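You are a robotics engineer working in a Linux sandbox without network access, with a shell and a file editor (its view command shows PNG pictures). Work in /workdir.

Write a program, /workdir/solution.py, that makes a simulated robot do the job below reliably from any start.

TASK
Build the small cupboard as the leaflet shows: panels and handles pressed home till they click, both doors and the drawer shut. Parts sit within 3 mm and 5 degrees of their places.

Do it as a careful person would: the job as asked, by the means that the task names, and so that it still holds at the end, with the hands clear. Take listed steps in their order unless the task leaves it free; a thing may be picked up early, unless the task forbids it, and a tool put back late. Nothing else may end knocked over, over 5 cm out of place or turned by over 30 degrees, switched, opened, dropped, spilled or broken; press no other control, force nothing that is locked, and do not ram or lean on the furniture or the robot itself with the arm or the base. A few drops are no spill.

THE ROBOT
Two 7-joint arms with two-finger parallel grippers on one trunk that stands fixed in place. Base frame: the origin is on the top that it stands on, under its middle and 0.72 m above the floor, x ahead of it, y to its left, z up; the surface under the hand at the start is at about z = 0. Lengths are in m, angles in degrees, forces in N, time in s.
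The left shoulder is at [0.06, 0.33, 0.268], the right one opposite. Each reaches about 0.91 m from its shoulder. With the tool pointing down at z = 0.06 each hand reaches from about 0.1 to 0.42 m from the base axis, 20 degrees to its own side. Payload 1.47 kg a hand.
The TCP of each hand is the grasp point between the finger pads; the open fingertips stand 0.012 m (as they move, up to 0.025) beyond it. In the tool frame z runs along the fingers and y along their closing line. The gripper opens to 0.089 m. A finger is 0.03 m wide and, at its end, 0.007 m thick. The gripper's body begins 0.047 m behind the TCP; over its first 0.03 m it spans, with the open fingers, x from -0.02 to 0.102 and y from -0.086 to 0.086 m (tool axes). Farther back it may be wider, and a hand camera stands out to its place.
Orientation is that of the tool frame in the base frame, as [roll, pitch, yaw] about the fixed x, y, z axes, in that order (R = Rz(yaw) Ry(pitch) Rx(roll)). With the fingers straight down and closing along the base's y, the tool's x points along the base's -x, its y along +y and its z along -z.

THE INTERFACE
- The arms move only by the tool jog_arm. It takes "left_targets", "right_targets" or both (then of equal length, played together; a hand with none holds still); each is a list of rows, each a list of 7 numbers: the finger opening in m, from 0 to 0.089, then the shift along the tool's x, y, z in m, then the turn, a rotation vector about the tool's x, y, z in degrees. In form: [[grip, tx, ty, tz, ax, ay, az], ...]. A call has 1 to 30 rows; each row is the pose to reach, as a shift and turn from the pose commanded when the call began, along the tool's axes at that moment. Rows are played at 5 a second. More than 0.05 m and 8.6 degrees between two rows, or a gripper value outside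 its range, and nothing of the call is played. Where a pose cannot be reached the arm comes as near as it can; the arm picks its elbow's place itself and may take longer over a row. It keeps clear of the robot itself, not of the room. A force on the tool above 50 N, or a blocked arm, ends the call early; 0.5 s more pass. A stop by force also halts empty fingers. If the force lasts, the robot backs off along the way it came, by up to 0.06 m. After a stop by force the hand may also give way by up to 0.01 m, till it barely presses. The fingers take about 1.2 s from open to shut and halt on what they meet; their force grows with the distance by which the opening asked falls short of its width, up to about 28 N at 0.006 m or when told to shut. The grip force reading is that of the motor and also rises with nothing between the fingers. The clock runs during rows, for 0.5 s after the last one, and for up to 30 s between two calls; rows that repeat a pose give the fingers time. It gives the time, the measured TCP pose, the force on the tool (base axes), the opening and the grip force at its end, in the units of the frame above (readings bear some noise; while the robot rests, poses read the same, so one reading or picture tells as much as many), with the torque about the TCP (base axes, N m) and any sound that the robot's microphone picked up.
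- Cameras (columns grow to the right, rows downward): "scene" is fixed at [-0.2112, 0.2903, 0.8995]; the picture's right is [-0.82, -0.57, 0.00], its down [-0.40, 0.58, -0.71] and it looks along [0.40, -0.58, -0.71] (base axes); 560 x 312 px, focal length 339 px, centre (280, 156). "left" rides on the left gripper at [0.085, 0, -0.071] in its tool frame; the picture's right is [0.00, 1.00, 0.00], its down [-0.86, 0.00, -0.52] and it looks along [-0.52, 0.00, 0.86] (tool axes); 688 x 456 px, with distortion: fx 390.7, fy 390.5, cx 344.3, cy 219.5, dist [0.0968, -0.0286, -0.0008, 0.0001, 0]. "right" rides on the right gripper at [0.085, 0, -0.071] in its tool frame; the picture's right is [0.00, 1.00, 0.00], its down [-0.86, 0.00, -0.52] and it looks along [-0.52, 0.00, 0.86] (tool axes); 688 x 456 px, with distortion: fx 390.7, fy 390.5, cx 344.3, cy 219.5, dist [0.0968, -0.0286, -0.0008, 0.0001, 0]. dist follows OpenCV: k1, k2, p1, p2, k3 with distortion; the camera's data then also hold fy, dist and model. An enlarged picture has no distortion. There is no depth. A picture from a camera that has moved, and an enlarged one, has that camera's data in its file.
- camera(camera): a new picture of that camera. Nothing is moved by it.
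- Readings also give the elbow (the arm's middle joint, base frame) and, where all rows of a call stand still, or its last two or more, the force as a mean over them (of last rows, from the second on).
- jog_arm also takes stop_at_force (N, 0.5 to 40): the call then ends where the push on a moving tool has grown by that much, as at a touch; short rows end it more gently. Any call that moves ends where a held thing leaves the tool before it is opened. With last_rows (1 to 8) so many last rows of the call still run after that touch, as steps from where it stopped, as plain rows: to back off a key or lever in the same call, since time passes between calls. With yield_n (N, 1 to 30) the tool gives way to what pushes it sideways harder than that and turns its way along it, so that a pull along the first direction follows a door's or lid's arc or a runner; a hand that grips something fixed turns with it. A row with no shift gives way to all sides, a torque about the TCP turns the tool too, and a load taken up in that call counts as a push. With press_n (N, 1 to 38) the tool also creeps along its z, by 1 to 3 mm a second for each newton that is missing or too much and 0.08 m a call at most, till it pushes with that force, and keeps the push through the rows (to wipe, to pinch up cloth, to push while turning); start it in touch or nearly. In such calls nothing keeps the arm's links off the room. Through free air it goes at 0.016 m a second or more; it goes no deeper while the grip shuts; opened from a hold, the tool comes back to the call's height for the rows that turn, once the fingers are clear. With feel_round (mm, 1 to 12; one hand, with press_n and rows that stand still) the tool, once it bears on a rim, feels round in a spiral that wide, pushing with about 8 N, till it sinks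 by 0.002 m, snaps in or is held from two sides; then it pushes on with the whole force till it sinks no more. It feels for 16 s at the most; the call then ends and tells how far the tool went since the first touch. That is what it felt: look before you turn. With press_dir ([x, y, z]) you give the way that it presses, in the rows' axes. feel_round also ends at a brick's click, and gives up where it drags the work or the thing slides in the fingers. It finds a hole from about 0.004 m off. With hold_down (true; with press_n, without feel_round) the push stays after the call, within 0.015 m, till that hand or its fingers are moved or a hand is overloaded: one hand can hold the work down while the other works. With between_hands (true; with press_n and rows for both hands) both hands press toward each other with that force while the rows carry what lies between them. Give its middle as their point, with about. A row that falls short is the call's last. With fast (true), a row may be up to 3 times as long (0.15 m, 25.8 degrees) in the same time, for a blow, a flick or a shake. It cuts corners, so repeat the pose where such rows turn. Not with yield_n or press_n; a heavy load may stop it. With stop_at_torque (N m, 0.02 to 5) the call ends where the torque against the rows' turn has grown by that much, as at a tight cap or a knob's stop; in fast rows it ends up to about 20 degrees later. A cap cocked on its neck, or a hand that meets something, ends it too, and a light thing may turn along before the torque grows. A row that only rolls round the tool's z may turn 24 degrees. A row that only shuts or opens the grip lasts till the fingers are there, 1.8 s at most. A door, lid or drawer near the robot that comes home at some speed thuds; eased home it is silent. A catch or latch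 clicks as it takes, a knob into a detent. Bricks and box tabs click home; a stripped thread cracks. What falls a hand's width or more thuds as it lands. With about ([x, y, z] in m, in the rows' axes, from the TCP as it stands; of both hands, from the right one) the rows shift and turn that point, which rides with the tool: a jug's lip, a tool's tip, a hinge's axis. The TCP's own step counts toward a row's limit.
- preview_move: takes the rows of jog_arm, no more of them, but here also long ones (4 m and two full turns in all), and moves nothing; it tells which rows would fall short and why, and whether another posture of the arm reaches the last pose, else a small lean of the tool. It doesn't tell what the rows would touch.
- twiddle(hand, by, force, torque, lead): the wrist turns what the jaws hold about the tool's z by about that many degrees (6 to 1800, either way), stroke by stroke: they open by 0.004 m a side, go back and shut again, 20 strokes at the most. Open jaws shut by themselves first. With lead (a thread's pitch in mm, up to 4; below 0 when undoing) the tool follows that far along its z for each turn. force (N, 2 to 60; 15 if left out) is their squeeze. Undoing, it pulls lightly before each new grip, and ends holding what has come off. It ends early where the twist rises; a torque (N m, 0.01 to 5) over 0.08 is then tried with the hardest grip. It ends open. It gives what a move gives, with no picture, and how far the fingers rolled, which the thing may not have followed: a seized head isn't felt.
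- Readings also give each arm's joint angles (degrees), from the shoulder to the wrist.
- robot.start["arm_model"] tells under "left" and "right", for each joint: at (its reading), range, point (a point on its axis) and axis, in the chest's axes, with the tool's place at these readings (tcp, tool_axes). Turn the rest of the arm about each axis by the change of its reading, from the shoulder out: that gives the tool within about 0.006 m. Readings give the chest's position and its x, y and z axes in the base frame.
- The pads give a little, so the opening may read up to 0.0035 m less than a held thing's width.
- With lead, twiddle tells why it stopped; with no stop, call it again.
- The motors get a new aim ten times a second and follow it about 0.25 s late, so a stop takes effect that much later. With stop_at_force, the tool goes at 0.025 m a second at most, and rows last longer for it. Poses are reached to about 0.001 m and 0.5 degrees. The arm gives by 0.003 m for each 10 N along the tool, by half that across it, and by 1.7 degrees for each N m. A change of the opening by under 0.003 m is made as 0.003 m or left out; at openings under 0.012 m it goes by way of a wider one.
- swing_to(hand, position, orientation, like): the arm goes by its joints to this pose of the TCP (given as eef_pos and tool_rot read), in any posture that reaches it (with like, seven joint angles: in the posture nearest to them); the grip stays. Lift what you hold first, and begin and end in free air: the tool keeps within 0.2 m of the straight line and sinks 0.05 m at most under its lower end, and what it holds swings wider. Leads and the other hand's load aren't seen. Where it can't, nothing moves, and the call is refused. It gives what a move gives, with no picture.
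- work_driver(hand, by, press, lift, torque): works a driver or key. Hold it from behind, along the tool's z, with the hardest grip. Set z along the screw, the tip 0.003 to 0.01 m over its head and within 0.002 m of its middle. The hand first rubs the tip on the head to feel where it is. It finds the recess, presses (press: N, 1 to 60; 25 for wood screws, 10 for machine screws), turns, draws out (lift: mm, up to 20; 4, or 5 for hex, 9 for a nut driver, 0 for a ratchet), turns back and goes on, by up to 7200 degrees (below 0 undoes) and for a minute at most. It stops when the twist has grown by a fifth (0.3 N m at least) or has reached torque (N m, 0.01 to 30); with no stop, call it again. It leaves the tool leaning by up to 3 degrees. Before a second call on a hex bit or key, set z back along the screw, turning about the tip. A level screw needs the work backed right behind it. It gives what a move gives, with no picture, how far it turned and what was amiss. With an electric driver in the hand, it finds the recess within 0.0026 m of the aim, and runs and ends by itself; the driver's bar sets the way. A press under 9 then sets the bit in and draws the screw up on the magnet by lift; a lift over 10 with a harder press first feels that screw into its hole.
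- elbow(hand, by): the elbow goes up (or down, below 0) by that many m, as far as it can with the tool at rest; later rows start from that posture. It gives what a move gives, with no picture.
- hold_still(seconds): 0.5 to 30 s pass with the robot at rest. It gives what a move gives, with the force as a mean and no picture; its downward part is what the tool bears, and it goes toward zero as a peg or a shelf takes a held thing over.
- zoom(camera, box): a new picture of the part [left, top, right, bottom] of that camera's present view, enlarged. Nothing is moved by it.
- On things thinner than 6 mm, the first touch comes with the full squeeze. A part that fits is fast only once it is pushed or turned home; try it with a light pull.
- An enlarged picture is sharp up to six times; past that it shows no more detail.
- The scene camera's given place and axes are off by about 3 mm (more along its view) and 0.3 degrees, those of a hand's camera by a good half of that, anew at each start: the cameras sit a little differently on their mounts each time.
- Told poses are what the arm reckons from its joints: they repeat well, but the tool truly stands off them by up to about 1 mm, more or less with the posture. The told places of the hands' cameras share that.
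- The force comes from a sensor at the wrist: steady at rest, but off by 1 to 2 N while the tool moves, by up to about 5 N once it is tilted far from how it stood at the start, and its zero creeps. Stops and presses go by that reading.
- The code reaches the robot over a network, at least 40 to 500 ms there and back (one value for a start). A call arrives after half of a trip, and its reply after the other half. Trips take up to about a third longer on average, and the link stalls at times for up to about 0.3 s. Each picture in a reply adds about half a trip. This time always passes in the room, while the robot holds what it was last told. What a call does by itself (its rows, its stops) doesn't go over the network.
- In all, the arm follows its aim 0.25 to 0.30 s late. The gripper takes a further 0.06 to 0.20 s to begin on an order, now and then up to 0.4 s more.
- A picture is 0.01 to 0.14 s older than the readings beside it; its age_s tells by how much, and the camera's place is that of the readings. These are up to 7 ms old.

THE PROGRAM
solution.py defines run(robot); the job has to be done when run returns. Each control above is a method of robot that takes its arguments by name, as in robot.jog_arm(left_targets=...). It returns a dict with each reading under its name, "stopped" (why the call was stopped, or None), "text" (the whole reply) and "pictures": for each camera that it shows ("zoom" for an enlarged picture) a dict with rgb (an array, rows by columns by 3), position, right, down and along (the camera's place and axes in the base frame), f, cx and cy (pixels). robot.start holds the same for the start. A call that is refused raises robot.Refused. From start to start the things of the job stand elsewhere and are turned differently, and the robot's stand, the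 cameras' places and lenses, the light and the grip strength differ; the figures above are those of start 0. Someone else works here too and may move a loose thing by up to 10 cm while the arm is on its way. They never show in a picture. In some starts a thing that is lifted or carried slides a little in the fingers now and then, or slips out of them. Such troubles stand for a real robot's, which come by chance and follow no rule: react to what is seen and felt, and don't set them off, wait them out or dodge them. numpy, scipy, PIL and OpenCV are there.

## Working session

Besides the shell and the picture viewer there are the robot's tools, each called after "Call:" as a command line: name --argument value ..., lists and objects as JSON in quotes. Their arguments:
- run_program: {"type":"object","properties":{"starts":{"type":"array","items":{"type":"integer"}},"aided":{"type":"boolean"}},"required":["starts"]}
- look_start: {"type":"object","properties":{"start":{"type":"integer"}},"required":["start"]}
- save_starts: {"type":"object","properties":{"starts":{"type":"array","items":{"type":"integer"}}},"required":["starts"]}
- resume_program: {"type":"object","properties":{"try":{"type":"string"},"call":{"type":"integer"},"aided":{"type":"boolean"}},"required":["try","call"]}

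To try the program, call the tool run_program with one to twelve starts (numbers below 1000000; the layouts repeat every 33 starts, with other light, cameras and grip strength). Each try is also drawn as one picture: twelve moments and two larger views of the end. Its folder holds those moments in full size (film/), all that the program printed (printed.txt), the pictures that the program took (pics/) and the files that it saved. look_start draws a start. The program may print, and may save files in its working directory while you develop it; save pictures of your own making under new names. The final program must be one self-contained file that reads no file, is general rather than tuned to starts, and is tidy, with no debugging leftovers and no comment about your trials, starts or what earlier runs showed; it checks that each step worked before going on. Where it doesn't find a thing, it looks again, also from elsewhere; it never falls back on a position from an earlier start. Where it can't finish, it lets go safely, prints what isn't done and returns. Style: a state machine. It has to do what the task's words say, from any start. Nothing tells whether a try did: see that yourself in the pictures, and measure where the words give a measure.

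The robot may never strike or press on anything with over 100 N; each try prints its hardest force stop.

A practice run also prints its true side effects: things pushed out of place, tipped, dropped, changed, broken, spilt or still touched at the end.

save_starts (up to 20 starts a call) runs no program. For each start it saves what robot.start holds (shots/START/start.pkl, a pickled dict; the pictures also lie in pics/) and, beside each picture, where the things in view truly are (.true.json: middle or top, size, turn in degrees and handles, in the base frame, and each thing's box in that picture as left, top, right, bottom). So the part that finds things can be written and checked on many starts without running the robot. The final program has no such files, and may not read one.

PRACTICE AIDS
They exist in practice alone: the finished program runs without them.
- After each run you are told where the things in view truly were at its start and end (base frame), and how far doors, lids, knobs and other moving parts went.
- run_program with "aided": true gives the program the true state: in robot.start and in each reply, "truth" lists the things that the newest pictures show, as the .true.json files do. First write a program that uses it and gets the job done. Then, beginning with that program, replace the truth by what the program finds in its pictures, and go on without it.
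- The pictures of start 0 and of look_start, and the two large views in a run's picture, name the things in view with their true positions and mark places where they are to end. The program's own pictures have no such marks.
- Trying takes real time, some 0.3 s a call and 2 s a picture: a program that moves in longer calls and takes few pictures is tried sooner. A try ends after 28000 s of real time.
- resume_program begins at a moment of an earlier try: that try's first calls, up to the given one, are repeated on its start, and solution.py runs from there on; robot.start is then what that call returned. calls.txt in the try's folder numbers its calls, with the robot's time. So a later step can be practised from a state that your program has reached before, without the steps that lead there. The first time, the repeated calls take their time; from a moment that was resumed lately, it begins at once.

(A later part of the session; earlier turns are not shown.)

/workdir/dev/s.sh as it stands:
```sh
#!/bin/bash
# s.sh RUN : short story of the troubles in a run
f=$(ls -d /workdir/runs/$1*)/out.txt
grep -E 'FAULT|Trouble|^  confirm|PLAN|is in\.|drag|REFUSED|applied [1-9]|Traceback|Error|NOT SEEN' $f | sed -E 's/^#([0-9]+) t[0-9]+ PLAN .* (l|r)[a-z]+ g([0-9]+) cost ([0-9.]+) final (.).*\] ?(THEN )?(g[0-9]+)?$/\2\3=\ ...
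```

```bash
cd /workdir; for s in 330 333 338 358 335 345; do echo "== $s"; dev/s.sh 038_start$s; done
```

```text
== 330
r0F [tall back] r0F slid 7.5 [tall side] l3F FAULT ('drop', 0.46, 0.15, 0) ! @True(336,-89,31 t90) err [ 0.5 -0.6] -42.3 tilt 90/90 l27> r29=g0F !something is in the way at the tall side. r31=g0F [tall side] r0F slid 12.6 !left door does not go into its seat. slid 1.9 r3F [left door] r0F slid 15.1 [right door, door handle] r0F FAULT ('drop', 0.27, 0.15, 23) ! @True(216,-687,18 t180) err [-1.1 -0.4] 0.5 tilt 180/180 r62> r56> !door handle slipped out. @False(415,-739,8 t90) err [14.6 96.4] -44.3 !door handle is not to be found. @False(418,-738,8 t90) err [-66.7 96.4] -33.7 !door handle is not to be found. @False(415,-738,8 t90) err [29.8 96.4] 43.8 !door handle is not to be found. 
== 333
l0> !fingers missed the plinth. r5> !plinth slipped out. @True(273,-371,0 t0) err [-0.6 1.2] 0.3 r0F [tall back] r0F FAULT ('drop', 0.55, 0.15, -17) ! @True(355,-223,9 t77) err [-1.2 -0.2] 22.8 tilt 78/77 #160 t412 NOPLAN here 0 drag294.4[-0.2 0.6 0.3] drag191.2[1. 0.1 0.2] drag66.0[ 1.1 -0.1 0.4] drag66.2[ 1.1 -0.2 0.4] drag66.2[ 0.8 -0.1 0.3] drag54.7[1.2 0.1 0.7] drag54.4[ 0.3 -0.1 5.4] drag52.7[ 0.8 -0.5 0.5] drag73.2[ 1.4 -0.1 0. ] !tall side lay where no hand could take it. @True(361,-220,9 t78) err [ 0.8 -0.7] 22.6 tilt 78/78 #191 t486 NOPLAN here 0 !no hand can bring the tall side to its seat. @True(360,-220,9 t78) err [ 0.7 -0.6] 22.6 tilt 78/78 #211 t538 NOPLAN here 0 !no hand can bring the tall side to its seat. @True(361,-220,9 t78) err [-0.8 0.8] 22.6 tilt 78/78 #231 t589 NOPLAN here 0 !no hand can bring the tall side to its seat. @True(361,-220,8 t78) err [ 0.8 -0.9] 22.5 tilt 78/78 #251 t637 NOPLAN here 0 !no hand can bring the tall side to its seat.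 @True(360,-220,9 t78) err [ 0.6 -0.7] 22.6 tilt 78/78 #271 t690 NOPLAN here 0 !no hand can bring the tall side to its seat. 
== 338
l3F FAULT ('drop', 0.3, 0.15, -38) ! @True(388,187,79 t56) err [-1.5 -0.9] -0.3 tilt 56/56 r0F !fingers missed the tall back. r3F ?0.40 !tall back is not where it was. @True(397,201,67 t45) err [-1.2 -0.7] 0.1 tilt 46/46 l11F !fingers missed the tall back. l4F ?0.49 !tall back is not where it was. @True(399,201,68 t47) err [-1.2 -0.8] 0.1 tilt 48/48 r6F !fingers missed the tall back. r11F !fingers missed the tall back. r1F !fingers missed the tall back. l11F !fingers missed the tall back. l12F [tall back] l3F slid 2.6 [tall side, tall side] l3F ?0.61 !left door is not where it was. @True(329,211,0 t0) err [-0.3 -0.8] 0.2 @True(319,272,15 t0) err [-0.6 -1.7] 0.1 r0F l0F [left door] l3F FAULT ('drop', 0.26, 0.15, 19) ! @True(326,60,18 t89) err [-0.3 0.6] -0.4 tilt 89/89 l40> r31=g0F [right door, door handle, door handle, shelf] r0F FAULT ('slide', -1.8, 6.2, 0.6) slid 5.5 [low back, low side, low side] r3F FAULT ('drop', 0.86, 0.15, -2) ! @False(306,600,0 t0) err [ -41.3 -753. ] 34.3 tilt 0/70 !top is not to be found. @False(325,589,8 t4) err [735.7 -49.9] 33.2 tilt 4/70 !top is not to be found. @False(324,589,0 t0) err [738.7 -83.7] 36.3 tilt 0/70 !top is not to be found. @False(326,589,10 t4) err [733.1 -49.9] 33.2 tilt 5/70 !top is not to be found. @False(320,589,10 t5) err [-733.1 36.7] 33.1 tilt 5/70 !top is not to be found. 
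== 358
r0F FAULT ('drop', 0.24, 0.15, 30) ! @True(502,178,7 t74) err [0.4 0.2] -0.1 tilt 75/75 l31> l35=g3F [tall back] r0F FAULT ('slide', -0.4, 16.1, -2.2) !tall side has to be taken in another way. r8F [tall side, tall side] r0F FAULT ('drop', 0.47, 0.15, -32) ! @True(347,59,19 t90) err [ 0.3 -0.3] -0.1 tilt 90/90 #275 t648 NOPLAN here 0 !no hand can bring the left door to its seat. @True(350,59,19 t89) err [ 1.7 -1.2] -0.2 tilt 90/90 #295 t700 NOPLAN here 0 !no hand can bring the left door to its seat. @True(350,58,19 t89) err [ 1.9 -1.1] -0.3 tilt 90/90 #314 t746 NOPLAN here 0 !no hand can bring the left door to its seat. @True(350,58,19 t89) err [ 1.8 -1.3] -0.3 tilt 90/90 #333 t789 NOPLAN here 0 !no hand can bring the left door to its seat. @True(350,58,19 t89) err [ 1.9 -1.2] -0.3 tilt 90/90 #352 t834 NOPLAN here 0 !no hand can bring the left door to its seat. 
== 335
l3F FAULT ('drop', 0.92, 0.15, 15) ! @True(314,-61,27 t84) err [-0.1 -0.1] -0.3 tilt 84/84 l29=g0F slid 3.3 [tall back] r0F ?0.56 !tall side is not where it was. @True(293,184,0 t0) err [0.8 1.2] -0.3 @True(347,113,19 t14) err [-0.5 -1. ] 1.5 tilt 14/14 r3F slid 13.4 ?0.00 !tall side does not go into its seat. l0F [tall side] l3F FAULT ('drop', 0.29, 0.15, 39) ! @True(339,67,32 t90) err [-1.6 0.3] -2.1 tilt 90/90 l27> r30=g0F [tall side, left door, right door, door handle] l6F slid 3.9 slid 2.5 !door handle does not go into its seat. l6F [door handle, shelf, low back] r0F FAULT ('slide', -0.2, 14.1, -2.7) slid 14.2 [low side] r16F !low side slipped out. @True(182,247,15 t0) err [0.9 0.3] -0.2 r21F slid 3.1 [low side, top] r15> r3F [carrying handle] r0F FAULT ('drop', 0.44, 0.15, -38) ! @True(305,-283,0 t0) err [-0.4 2. ] -0.4 l3F [drawer] 
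== 345
r0F FAULT ('drop', 0.57, 0.15, -33) ! @True(421,-121,5 t90) err [-0.7 0. ] -0.1 tilt 90/90 r27=g3F [tall back, tall side, tall side, left door, right door, door handle, door handle, shelf] r0F FAULT ('drop', 0.69, 0.15, -27) ! @True(333,-145,11 t97) err [-0.5 -0.1] 0.4 tilt 97/97 #413 t863 NOPLAN here 0 !low back lay badly. @True(421,178,5 t90) err [-0.1 0. ] -0.3 tilt 90/90 l29=g6F slid 5.9 [low back] r0F slid 9.4 [low side, low side, top] r12> r0F FAULT ('slide', -2.8, 1.1, 0.3) slid 1.1 [carrying handle] r3F FAULT ('drop', 0.67, 0.15, -21) ! @True(378,-452,54 t178) err [-1.5 -0.2] -0.5 tilt 179/179 r28> r3F [drawer] !drawer stands ajar. [drawer] 
```

```bash
cd /workdir; grep -n -A22 "FAULT ('drop', 0.27" runs/038_start330/out.txt | cut -c1-200; grep -n -A14 "FAULT ('drop', 0.86" runs/038_start338/out.txt | cut -c1-200; grep -n -A8 "FAULT ('drop', 0.55" runs/038_start333/out.txt | cut -c1-200;  grep -n -A8 "FAULT ('drop', 0.47" runs/038_start358/out.txt | cut -c1-200; cat dev/f.py
```

```text
275:FAULT ('drop', 0.27, 0.15, 23)
276-   #568 r bring z182.3 F[-0.1 -0.3  0. ] w49.5  thud
277-Trouble: dropped on purpose.
278-  v53 pinpoint door handle [  3.6 -40.4   5.1] [ 27.4 -28.7  44.2] q0.61
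279-  v53 seek door handle 216.7 -687.6 19.7 y-102.9 t179.0 q0.84
280-  v56 pinpoint door handle [-0.2  0.5  1.5] [1.3 1.  0.7] q0.92
281-  v56 seek door handle 216.3 -687.3 18.2 y-103.6 t178.8 q0.92
282-  v56 lying door handle 216.4 -687.3 18.0 y-103.5 t180.0 q0.92
283-  confirm door handle True 216.4 -687.3 18.0 y-103.5 t180.0 False err [-1.1 -0.4] 0.5 tilt 180/180
284-  v57 r observe cupboard [-0.1 -0.3  0. ] [ 0.  0. -0.] q0.91 err [-0.2 -1.2] 0.3 
285-  v57 check cupboard [ 0.2  0.3 -0. ] [0.  0.  0.3] q0.88
286-  v57 check cupboard [-0.3 -0.5 -0. ] [0.  0.  0.7] q0.77
287-   truth: cup [1.  0.7] 0.3 | door hand [-26.1 -59.9 112. ] y0 t0
288-#593 t1124 PLAN door handle right g62 cost 16.6 final False q [-52  26   0 117 -23  65 -23] -> [-92  40   0 159  -2 -75   0]
289-  v58 r observe door handle [-0.2 -0.3  0. ] [-0.   0.  -0.1] q0.95 err [-1.3 -0.7] 0.6 tilt 180/180 
290-   #608 r put_down z42.3 F[ 0.  -0.2  0.1] w36.1  
291-   #609 r put_down z30.0 F[ 0.1 -0.3  0.4] w36.1 row 9: F 
292-#611 t1182 PLAN door handle right g56 cost 8.3 final False q [-90  43   0  87   0  83   0] -> [-92  40   0 158  -2 -74   0]
293-  v59 r observe door handle [-0.3  0.   1.3] [ 0.  -0.4  0. ] q0.99 err [-0.2  0.4] 0.4 tilt 90/90 
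294-   #623 r put_down z190.3 F[ 0.3 -0.1 -0.1] w17.2 row 6: the held thing left the tool; the commanded pose is now the mea thud
295-Trouble: the door handle slipped out of the fingers.
296-   #624 r spread z190.4 F[ 0.1 -0.2  0.4] w88.9  thud, thud
297-  v62 pinpoint door handle [0. 0. 0.] [0. 0. 0.] q-0.33
342:FAULT ('drop', 0.86, 0.15, -2)
343-Trouble: dropped on purpose.
344-  v110 pinpoint top [  4.9 -38.7 -86.4] [13.9 12.3  7.3] q0.47
345-  v110 seek top 324.7 -46.5 107.5 y-42.7 t24.0 q0.07
346-  v113 pinpoint top [ -20.2  -34.1 -115.7] [13.7 11.6  2.2] q0.30
347-  v113 seek top 304.2 560.5 38.2 y-11.2 t166.7 q0.75
348-  v116 pinpoint top [ -3.5 -30.8  17.5] [-10.8  -8.  -11. ] q0.34
349-  v116 seek top 321.5 590.1 11.5 y-90.0 t4.2 q0.41
350-  v116 lying top 306.6 600.4 0.0 y-178.7 t0.0 q0.40
351-  confirm top False 306.6 600.4 0.0 y-178.7 t0.0 False err [ -41.3 -753. ] 34.3 tilt 0/70
352-  v122 cand 0.53 top 332,599,79t162 | 0.45 top 334,598,-85 | 0.45 top 334,598,95 | 0.45 top 337,590,88t162 | 0.45 top 337,590,-92t162
353-  v128 cand 0.53 top 335,605,-92 | 0.51 top 328,589,91t162 | 0.50 top 335,605,88 | 0.49 top 333,588,92t162 | 0.49 top 333,588,-88t162
354-Trouble: the top is not to be found.
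355-  v131 pinpoint top [  12.5  -46.5 -103.1] [20.  30.8 -3.7] q0.40
356-  v131 seek top 323.1 -43.5 70.2 y-32.6 t23.7 q0.12
41:FAULT ('drop', 0.55, 0.15, -17)
42-   #137 r bring z248.6 F[-0.3  0.6 -0.2] w50.0  thud
43-Trouble: dropped on purpose.
44-  v31 pinpoint tall side [ 33.8  13.2 -27.9] [-17.6 -13.4  -7.8] q0.36
45-  v31 seek tall side 354.0 -223.1 8.3 y157.5 t77.3 q0.84
46-  v34 pinpoint tall side [-1.3 -1.2 -0.2] [-0.3  0.1 -2.6] q0.93
47-  v34 seek tall side 355.4 -223.2 9.3 y156.8 t77.6 q0.93
48-  v34 lying tall side 355.8 -222.8 5.0 y-21.9 t90.0 q0.37
49-  confirm tall side True 355.4 -223.2 9.3 y156.8 t77.6 False err [-1.2 -0.2] 22.8 tilt 78/77
96:FAULT ('drop', 0.47, 0.15, -32)
97-Trouble: dropped on purpose.
98-  v39 pinpoint left door [-62.6  15.1  21.8] [ 1.9 -0.5 -2.9] q0.33
99-  v39 seek left door 347.8 59.1 19.3 y-76.6 t89.5 q0.78
100-  v42 pinpoint left door [-0.6  0.4 -0.3] [-0.5  0.5 -0.2] q0.98
101-  v42 seek left door 347.4 59.7 19.1 y-77.1 t90.1 q0.98
102-  v42 lying left door 348.0 57.6 31.4 y-77.1 t90.0 q0.44
103-  confirm left door True 347.4 59.7 19.1 y-77.1 t90.1 False err [ 0.3 -0.3] -0.1 tilt 90/90
104-  v43 r observe cupboard [ 0.3 -0.3  0. ] [ 0.  0. -0.] q0.90 err [ 2.9 -1.9] 0.5 
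# f.py RUN cols scale idx.. : pictures with the best recorded fit drawn
exec(open('/workdir/dev/lg.py').read().split("if __name__")[0])
L=load(sys.argv[1]); ims=[]; idx=[int(a) for a in sys.argv[4:]]
for i in idx:
    e=L[abs(i)]; v=V(e); im=v.rgb[:,:,::-1].copy()
    if e['fits'] and i>0:
        for name in {f[3] for f in e['fits']}:
            T,q,P,_=max([f for f in e['fits'] if f[3]==name],key=lambda f:f[1])
            draw(v,joined(cup(e)[1]) if name=='cupboard' else KINDS[name].shape,T,im=im,colour=(0,0,255) if name!='cupboard' else (255,128,0))
    ims.append(im)
sheet(ims,int(sys.argv[2]),float(sys.argv[3]),labels=['%d %s'%(i,L[abs(i)]['who'][-1]) for i in idx])
```

```bash
cd /workdir; python dev/f.py 038_start338 3 0.7 -108 -109 110 -111 -112 113; cp dev/m.png dev/m1.png; python dev/f.py 038_start333 3 0.6 32 33 34; cp dev/m.png dev/m2.png; python dev/f.py 038_start358 3 0.6 40 41 42; cp dev/m.png dev/m3.png; python - <<'EOF'
import cv2,numpy as np
a,b=cv2.imread('/workdir/dev/m2.png'),cv2.imread('/workdir/dev/m3.png'); w=max(a.shape[1],b.shape[1])
cv2.imwrite('/workdir/dev/m2.png',np.vstack([np.pad(x,((0,0),(0,w-x.shape[1]),(0,0))) for x in (a,b)]))
EOF
```

```text
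(no output)
```

View /workdir/dev/m1.png

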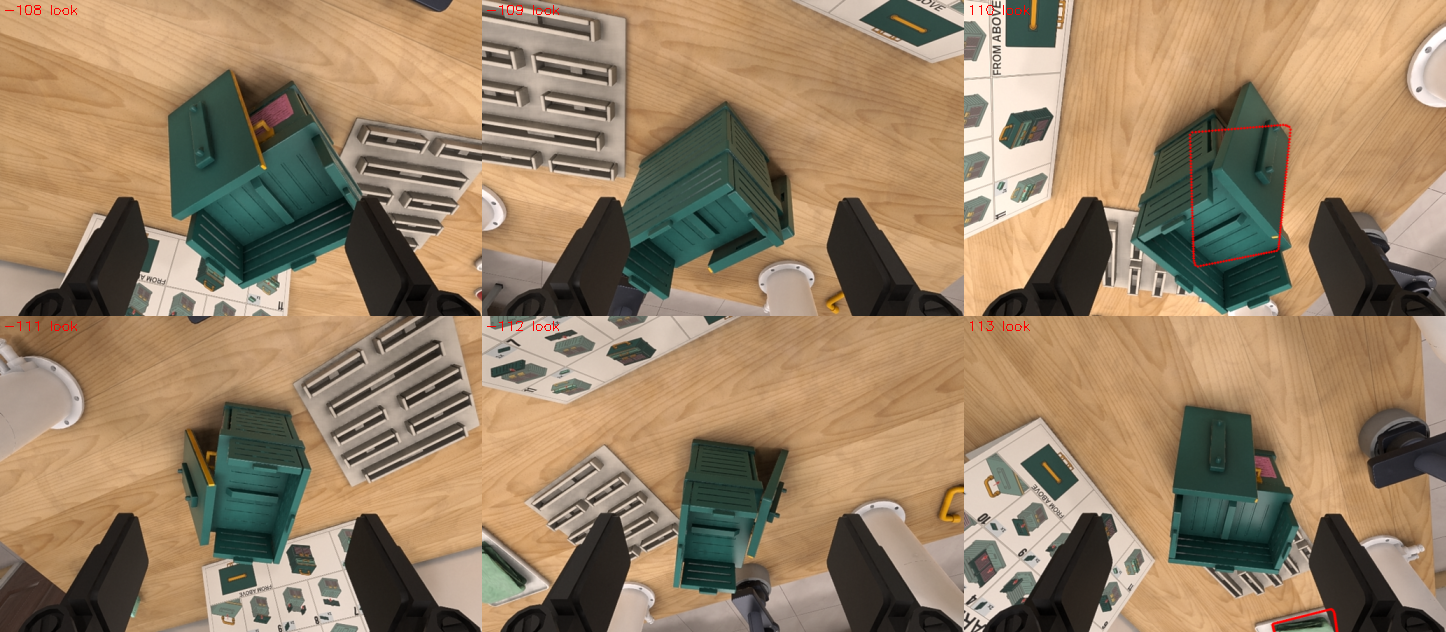

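View /workdir/dev/m2.png

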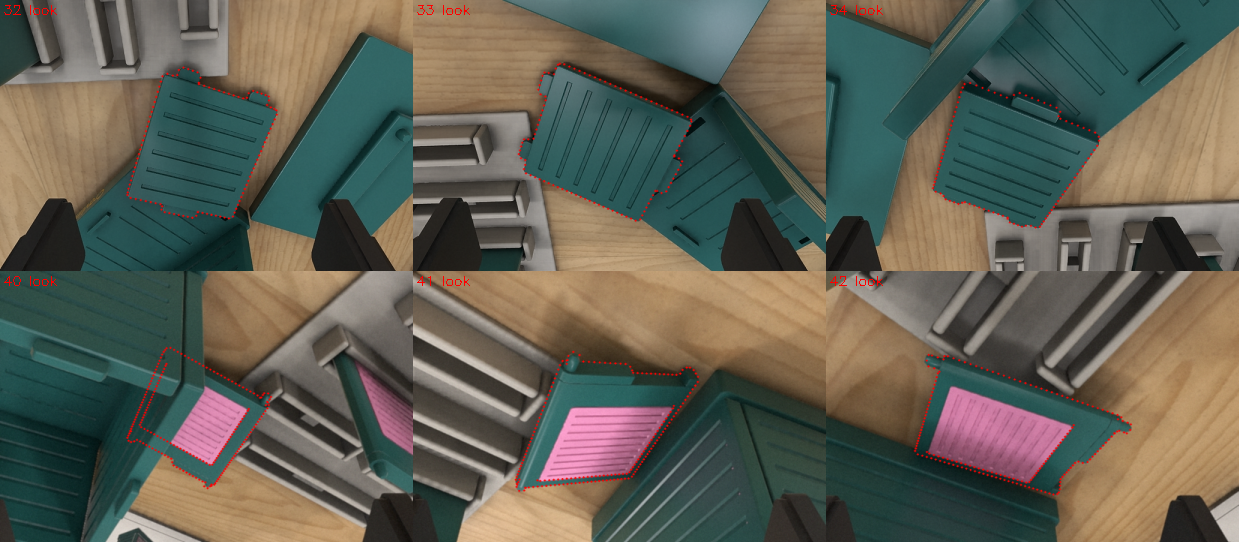

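```bash
cd /workdir; cat dev/sgather.py dev/sbench.py dev/sb.sh; python dev/sgather.py 38 | tail -3; ls dev/searches | grep 038_338
```

```text
# sgather.py : collects all logged searches into dev/searches/*.pkl
exec(open('/workdir/dev/lg.py').read().split("if __name__")[0])
import os; os.makedirs('/workdir/dev/searches',exist_ok=True)
KEY={'cupboard':'plinth','left door':'left pink','right door':'right pink'}
for d in sorted(glob.glob('/workdir/runs/0*')):
    name=d.split('/')[-1]
    if int(name[:3])<int(sys.argv[1]) or not os.path.exists(d+'/log.pkl'): continue
    L=pickle.load(open(d+'/log.pkl','rb')); i=0; n=0
    while i<len(L):
        e=L[i]; j=i+1
        if e['who'][0] in('find','confirm') and e['fits']:
            while j<len(L) and L[j]['who']==e['who'] and L[j]['fits'] and np.allclose(L[j]['fits'][0][2],e['fits'][0][2]) and L[j]['fits'][0][1]==e['fits'][0][1]: j+=1
            kind=e['fits'][0][3]; tr={}
            for x in L[i:j+7]:
                for t in x['truth'] or []:
                    if KEY.get(kind,kind) in t['name']: tr[tuple(t['centre'])]=t
            if e['truth']: pickle.dump(dict(views=L[i:j],kind=kind,truth=list(tr.values()),stage=e['who'][0]),open('/workdir/dev/searches/%s_%03d.pkl'%(name.replace('_start','_'),i),'wb')); n+=1
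        i=j
    if n: print(name,n,end='; ')
# sbench.py STAGE PART NPARTS [pattern] : the search on logged pictures, against the truth
exec(open('/workdir/dev/lg.py').read().split("if __name__")[0])
import os
def case(f):
    d=pickle.load(open(f,'rb')); e=d['views'][0]; kind=KINDS.get(d['kind']); guess=e['fits'][0][2]
    if d['kind'] in('cupboard','insert'): return None
    th=[(n,T) for n,T in e['things']]; k=min([i for i,(n,T) in enumerate(th) if n==d['kind']],key=lambda i:np.linalg.norm((th[i][1]-guess)[:2,3])); th.pop(k)
    others=np.vstack([MAST]+[moved((joined(cup(e)[1]) if n=='cupboard' else KINDS[n].shape).solids,T) for n,T in th])
    known=[apply(T,kind.shape.middle) for n,T in th if n==d['kind']]+[apply(cup(e)[0]@T,kind.shape.middle) for k,T in cup(e)[1] if k is kind]
    truth=[t for t in d['truth'] if all(np.linalg.norm(p-t['centre'])>.015 for p in known)]
    return kind,guess,[V(x) for x in d['views']],others,truth
if __name__=='__main__' and len(sys.argv)>3:
  stage=sys.argv[1]; fs=[f for f in sorted(glob.glob('/workdir/dev/searches/*%s*'%''.join(sys.argv[4:5]))) if pickle.load(open(f,'rb'))['stage']==stage]; ok=n=0; t0=time.time()
  for f in fs[int(sys.argv[2])::int(sys.argv[3])]:
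    c=case(f)
    if c is None or not c[4]: continue
    kind,guess,views,others,truth=c; shape=kind.shape; t=time.time()
    if stage=='confirm' and min(np.linalg.norm(apply(guess,shape.middle)-x['centre']) for x in truth)>.05: truth=[]
    merit,pose=pinpoint(shape,guess,.25 if stage=='find' else .06,views,others,False)
    if stage=='confirm': merit,pose=max((merit-.2/len(views),pose),lying(kind,apply(pose,shape.middle),views,others),key=by_merit)
    mid=apply(pose,shape.middle) if pose is not None else np.ones(3); x=min(truth,key=lambda x:np.linalg.norm(mid-x['centre']),default=None)
    if x is None: good=merit<.57; err=dt=0
    else:
        err=np.linalg.norm(mid-x['centre']); dt=abs(tilt_of(pose)-x['tilt']); good=(err<.03 and merit>.4) if stage=='find' else (err<.008 and dt<9 and merit>.57)
    n+=1; ok+=good
    print('%s %s %-15s q%.2f err%3.0f dt%3.0f %s %.0fs'%('ok ' if good else 'BAD',f.split('/')[-1][:-4],kind.name,merit,err*1000,dt,'' if x else 'absent',time.time()-t),flush=True)
  print('TOTAL',ok,n,'%.0fs'%(time.time()-t0))
#!/bin/bash
# sb.sh STAGE [pattern]
export OMP_NUM_THREADS=1 OPENBLAS_NUM_THREADS=1; cd /workdir
python -W ignore dev/sbench.py $1 0 2 $2 > /tmp/sa.txt 2>&1 & python -W ignore dev/sbench.py $1 1 2 $2 > /tmp/sb.txt 2>&1; wait; sort -k2 /tmp/sa.txt /tmp/sb.txt > /tmp/s_$1.txt; grep -v "^ok" /tmp/s_$1.txt
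038_start330 13; 038_start333 14; 038_start335 12; 038_start338 27; 038_start340 6; 038_start342 7; 038_start345 8; 038_start347 6; 038_start349 10; 038_start352 6; 038_start355 6; 038_start358 12; 038_338_019.pkl
038_338_022.pkl
038_338_028.pkl
038_338_031.pkl
038_338_037.pkl
038_338_040.pkl
038_338_064.pkl
038_338_067.pkl
038_338_070.pkl
038_338_073.pkl
038_338_082.pkl
038_338_085.pkl
038_338_108.pkl
038_338_111.pkl
038_338_114.pkl
038_338_129.pkl
038_338_132.pkl
038_338_135.pkl
038_338_150.pkl
038_338_153.pkl
038_338_156.pkl
038_338_171.pkl
038_338_174.pkl
038_338_177.pkl
038_338_192.pkl
038_338_195.pkl
038_338_198.pkl
```

```bash
cd /workdir && ls && wc -l src/*.py && cat dev/mk.sh && sed -n 350,358p src/05_vision.py
```

```text
dev
old
pics
runs
shots
solution.py
src
src_ctx10
src_ctx12
src_ctx3
src_ctx6
src_ctx7
src_ctx8
src_ctx9
start0
   124 src/01_head.py
   186 src/02_shapes.py
   270 src/03_arm.py
   207 src/04_parts.py
   442 src/05_vision.py
   211 src/06_world.py
   287 src/07_sight.py
   261 src/08_plan.py
   544 src/09_build.py
  2532 total
#!/bin/bash
# mk.sh : dev build ; mk.sh final : clean build ; mk.sh RUNPREFIX CALL : dev build that resumes from runs/RUN*/state_CALL.pkl
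cd /workdir
if [ "$1" = final ]; then cat src/0*.py > solution.py; else cat src/0*.py dev/hooks.py > solution.py
if [ -n "$2" ]; then echo "RESUME='$(ls /workdir/runs/$1*/state_$2.pkl)'" >> solution.py; tail -1 solution.py; fi; fi
python -m py_compile solution.py && rm -rf __pycache__ && wc -l solution.py
        signs = np.maximum(overlap.at(points), 0) ** 3
        if not signs.any():
            break
        spins = turn("z", random.uniform(0, 90, 2000))[:, :3, :3] @ random.choice(turns, 2000)
        rough = hunt(shape, posed(shape, random.choice(points, 2000, p=signs / signs.sum()), spins), overlap, freedom)[0]
        twins = posed(shape, apply(rough, shape.middle), rough[:3, :3] @ turns)
        for start in hunt(shape, twins, overlap, 0.4 * freedom, keep=8):
            found = judged(shape, start, views, others, freedom, None, WIDER if upright else WIDER[1:])
            best = max(best, found if upright else doubted(shape, *found, others), key=promise)
```

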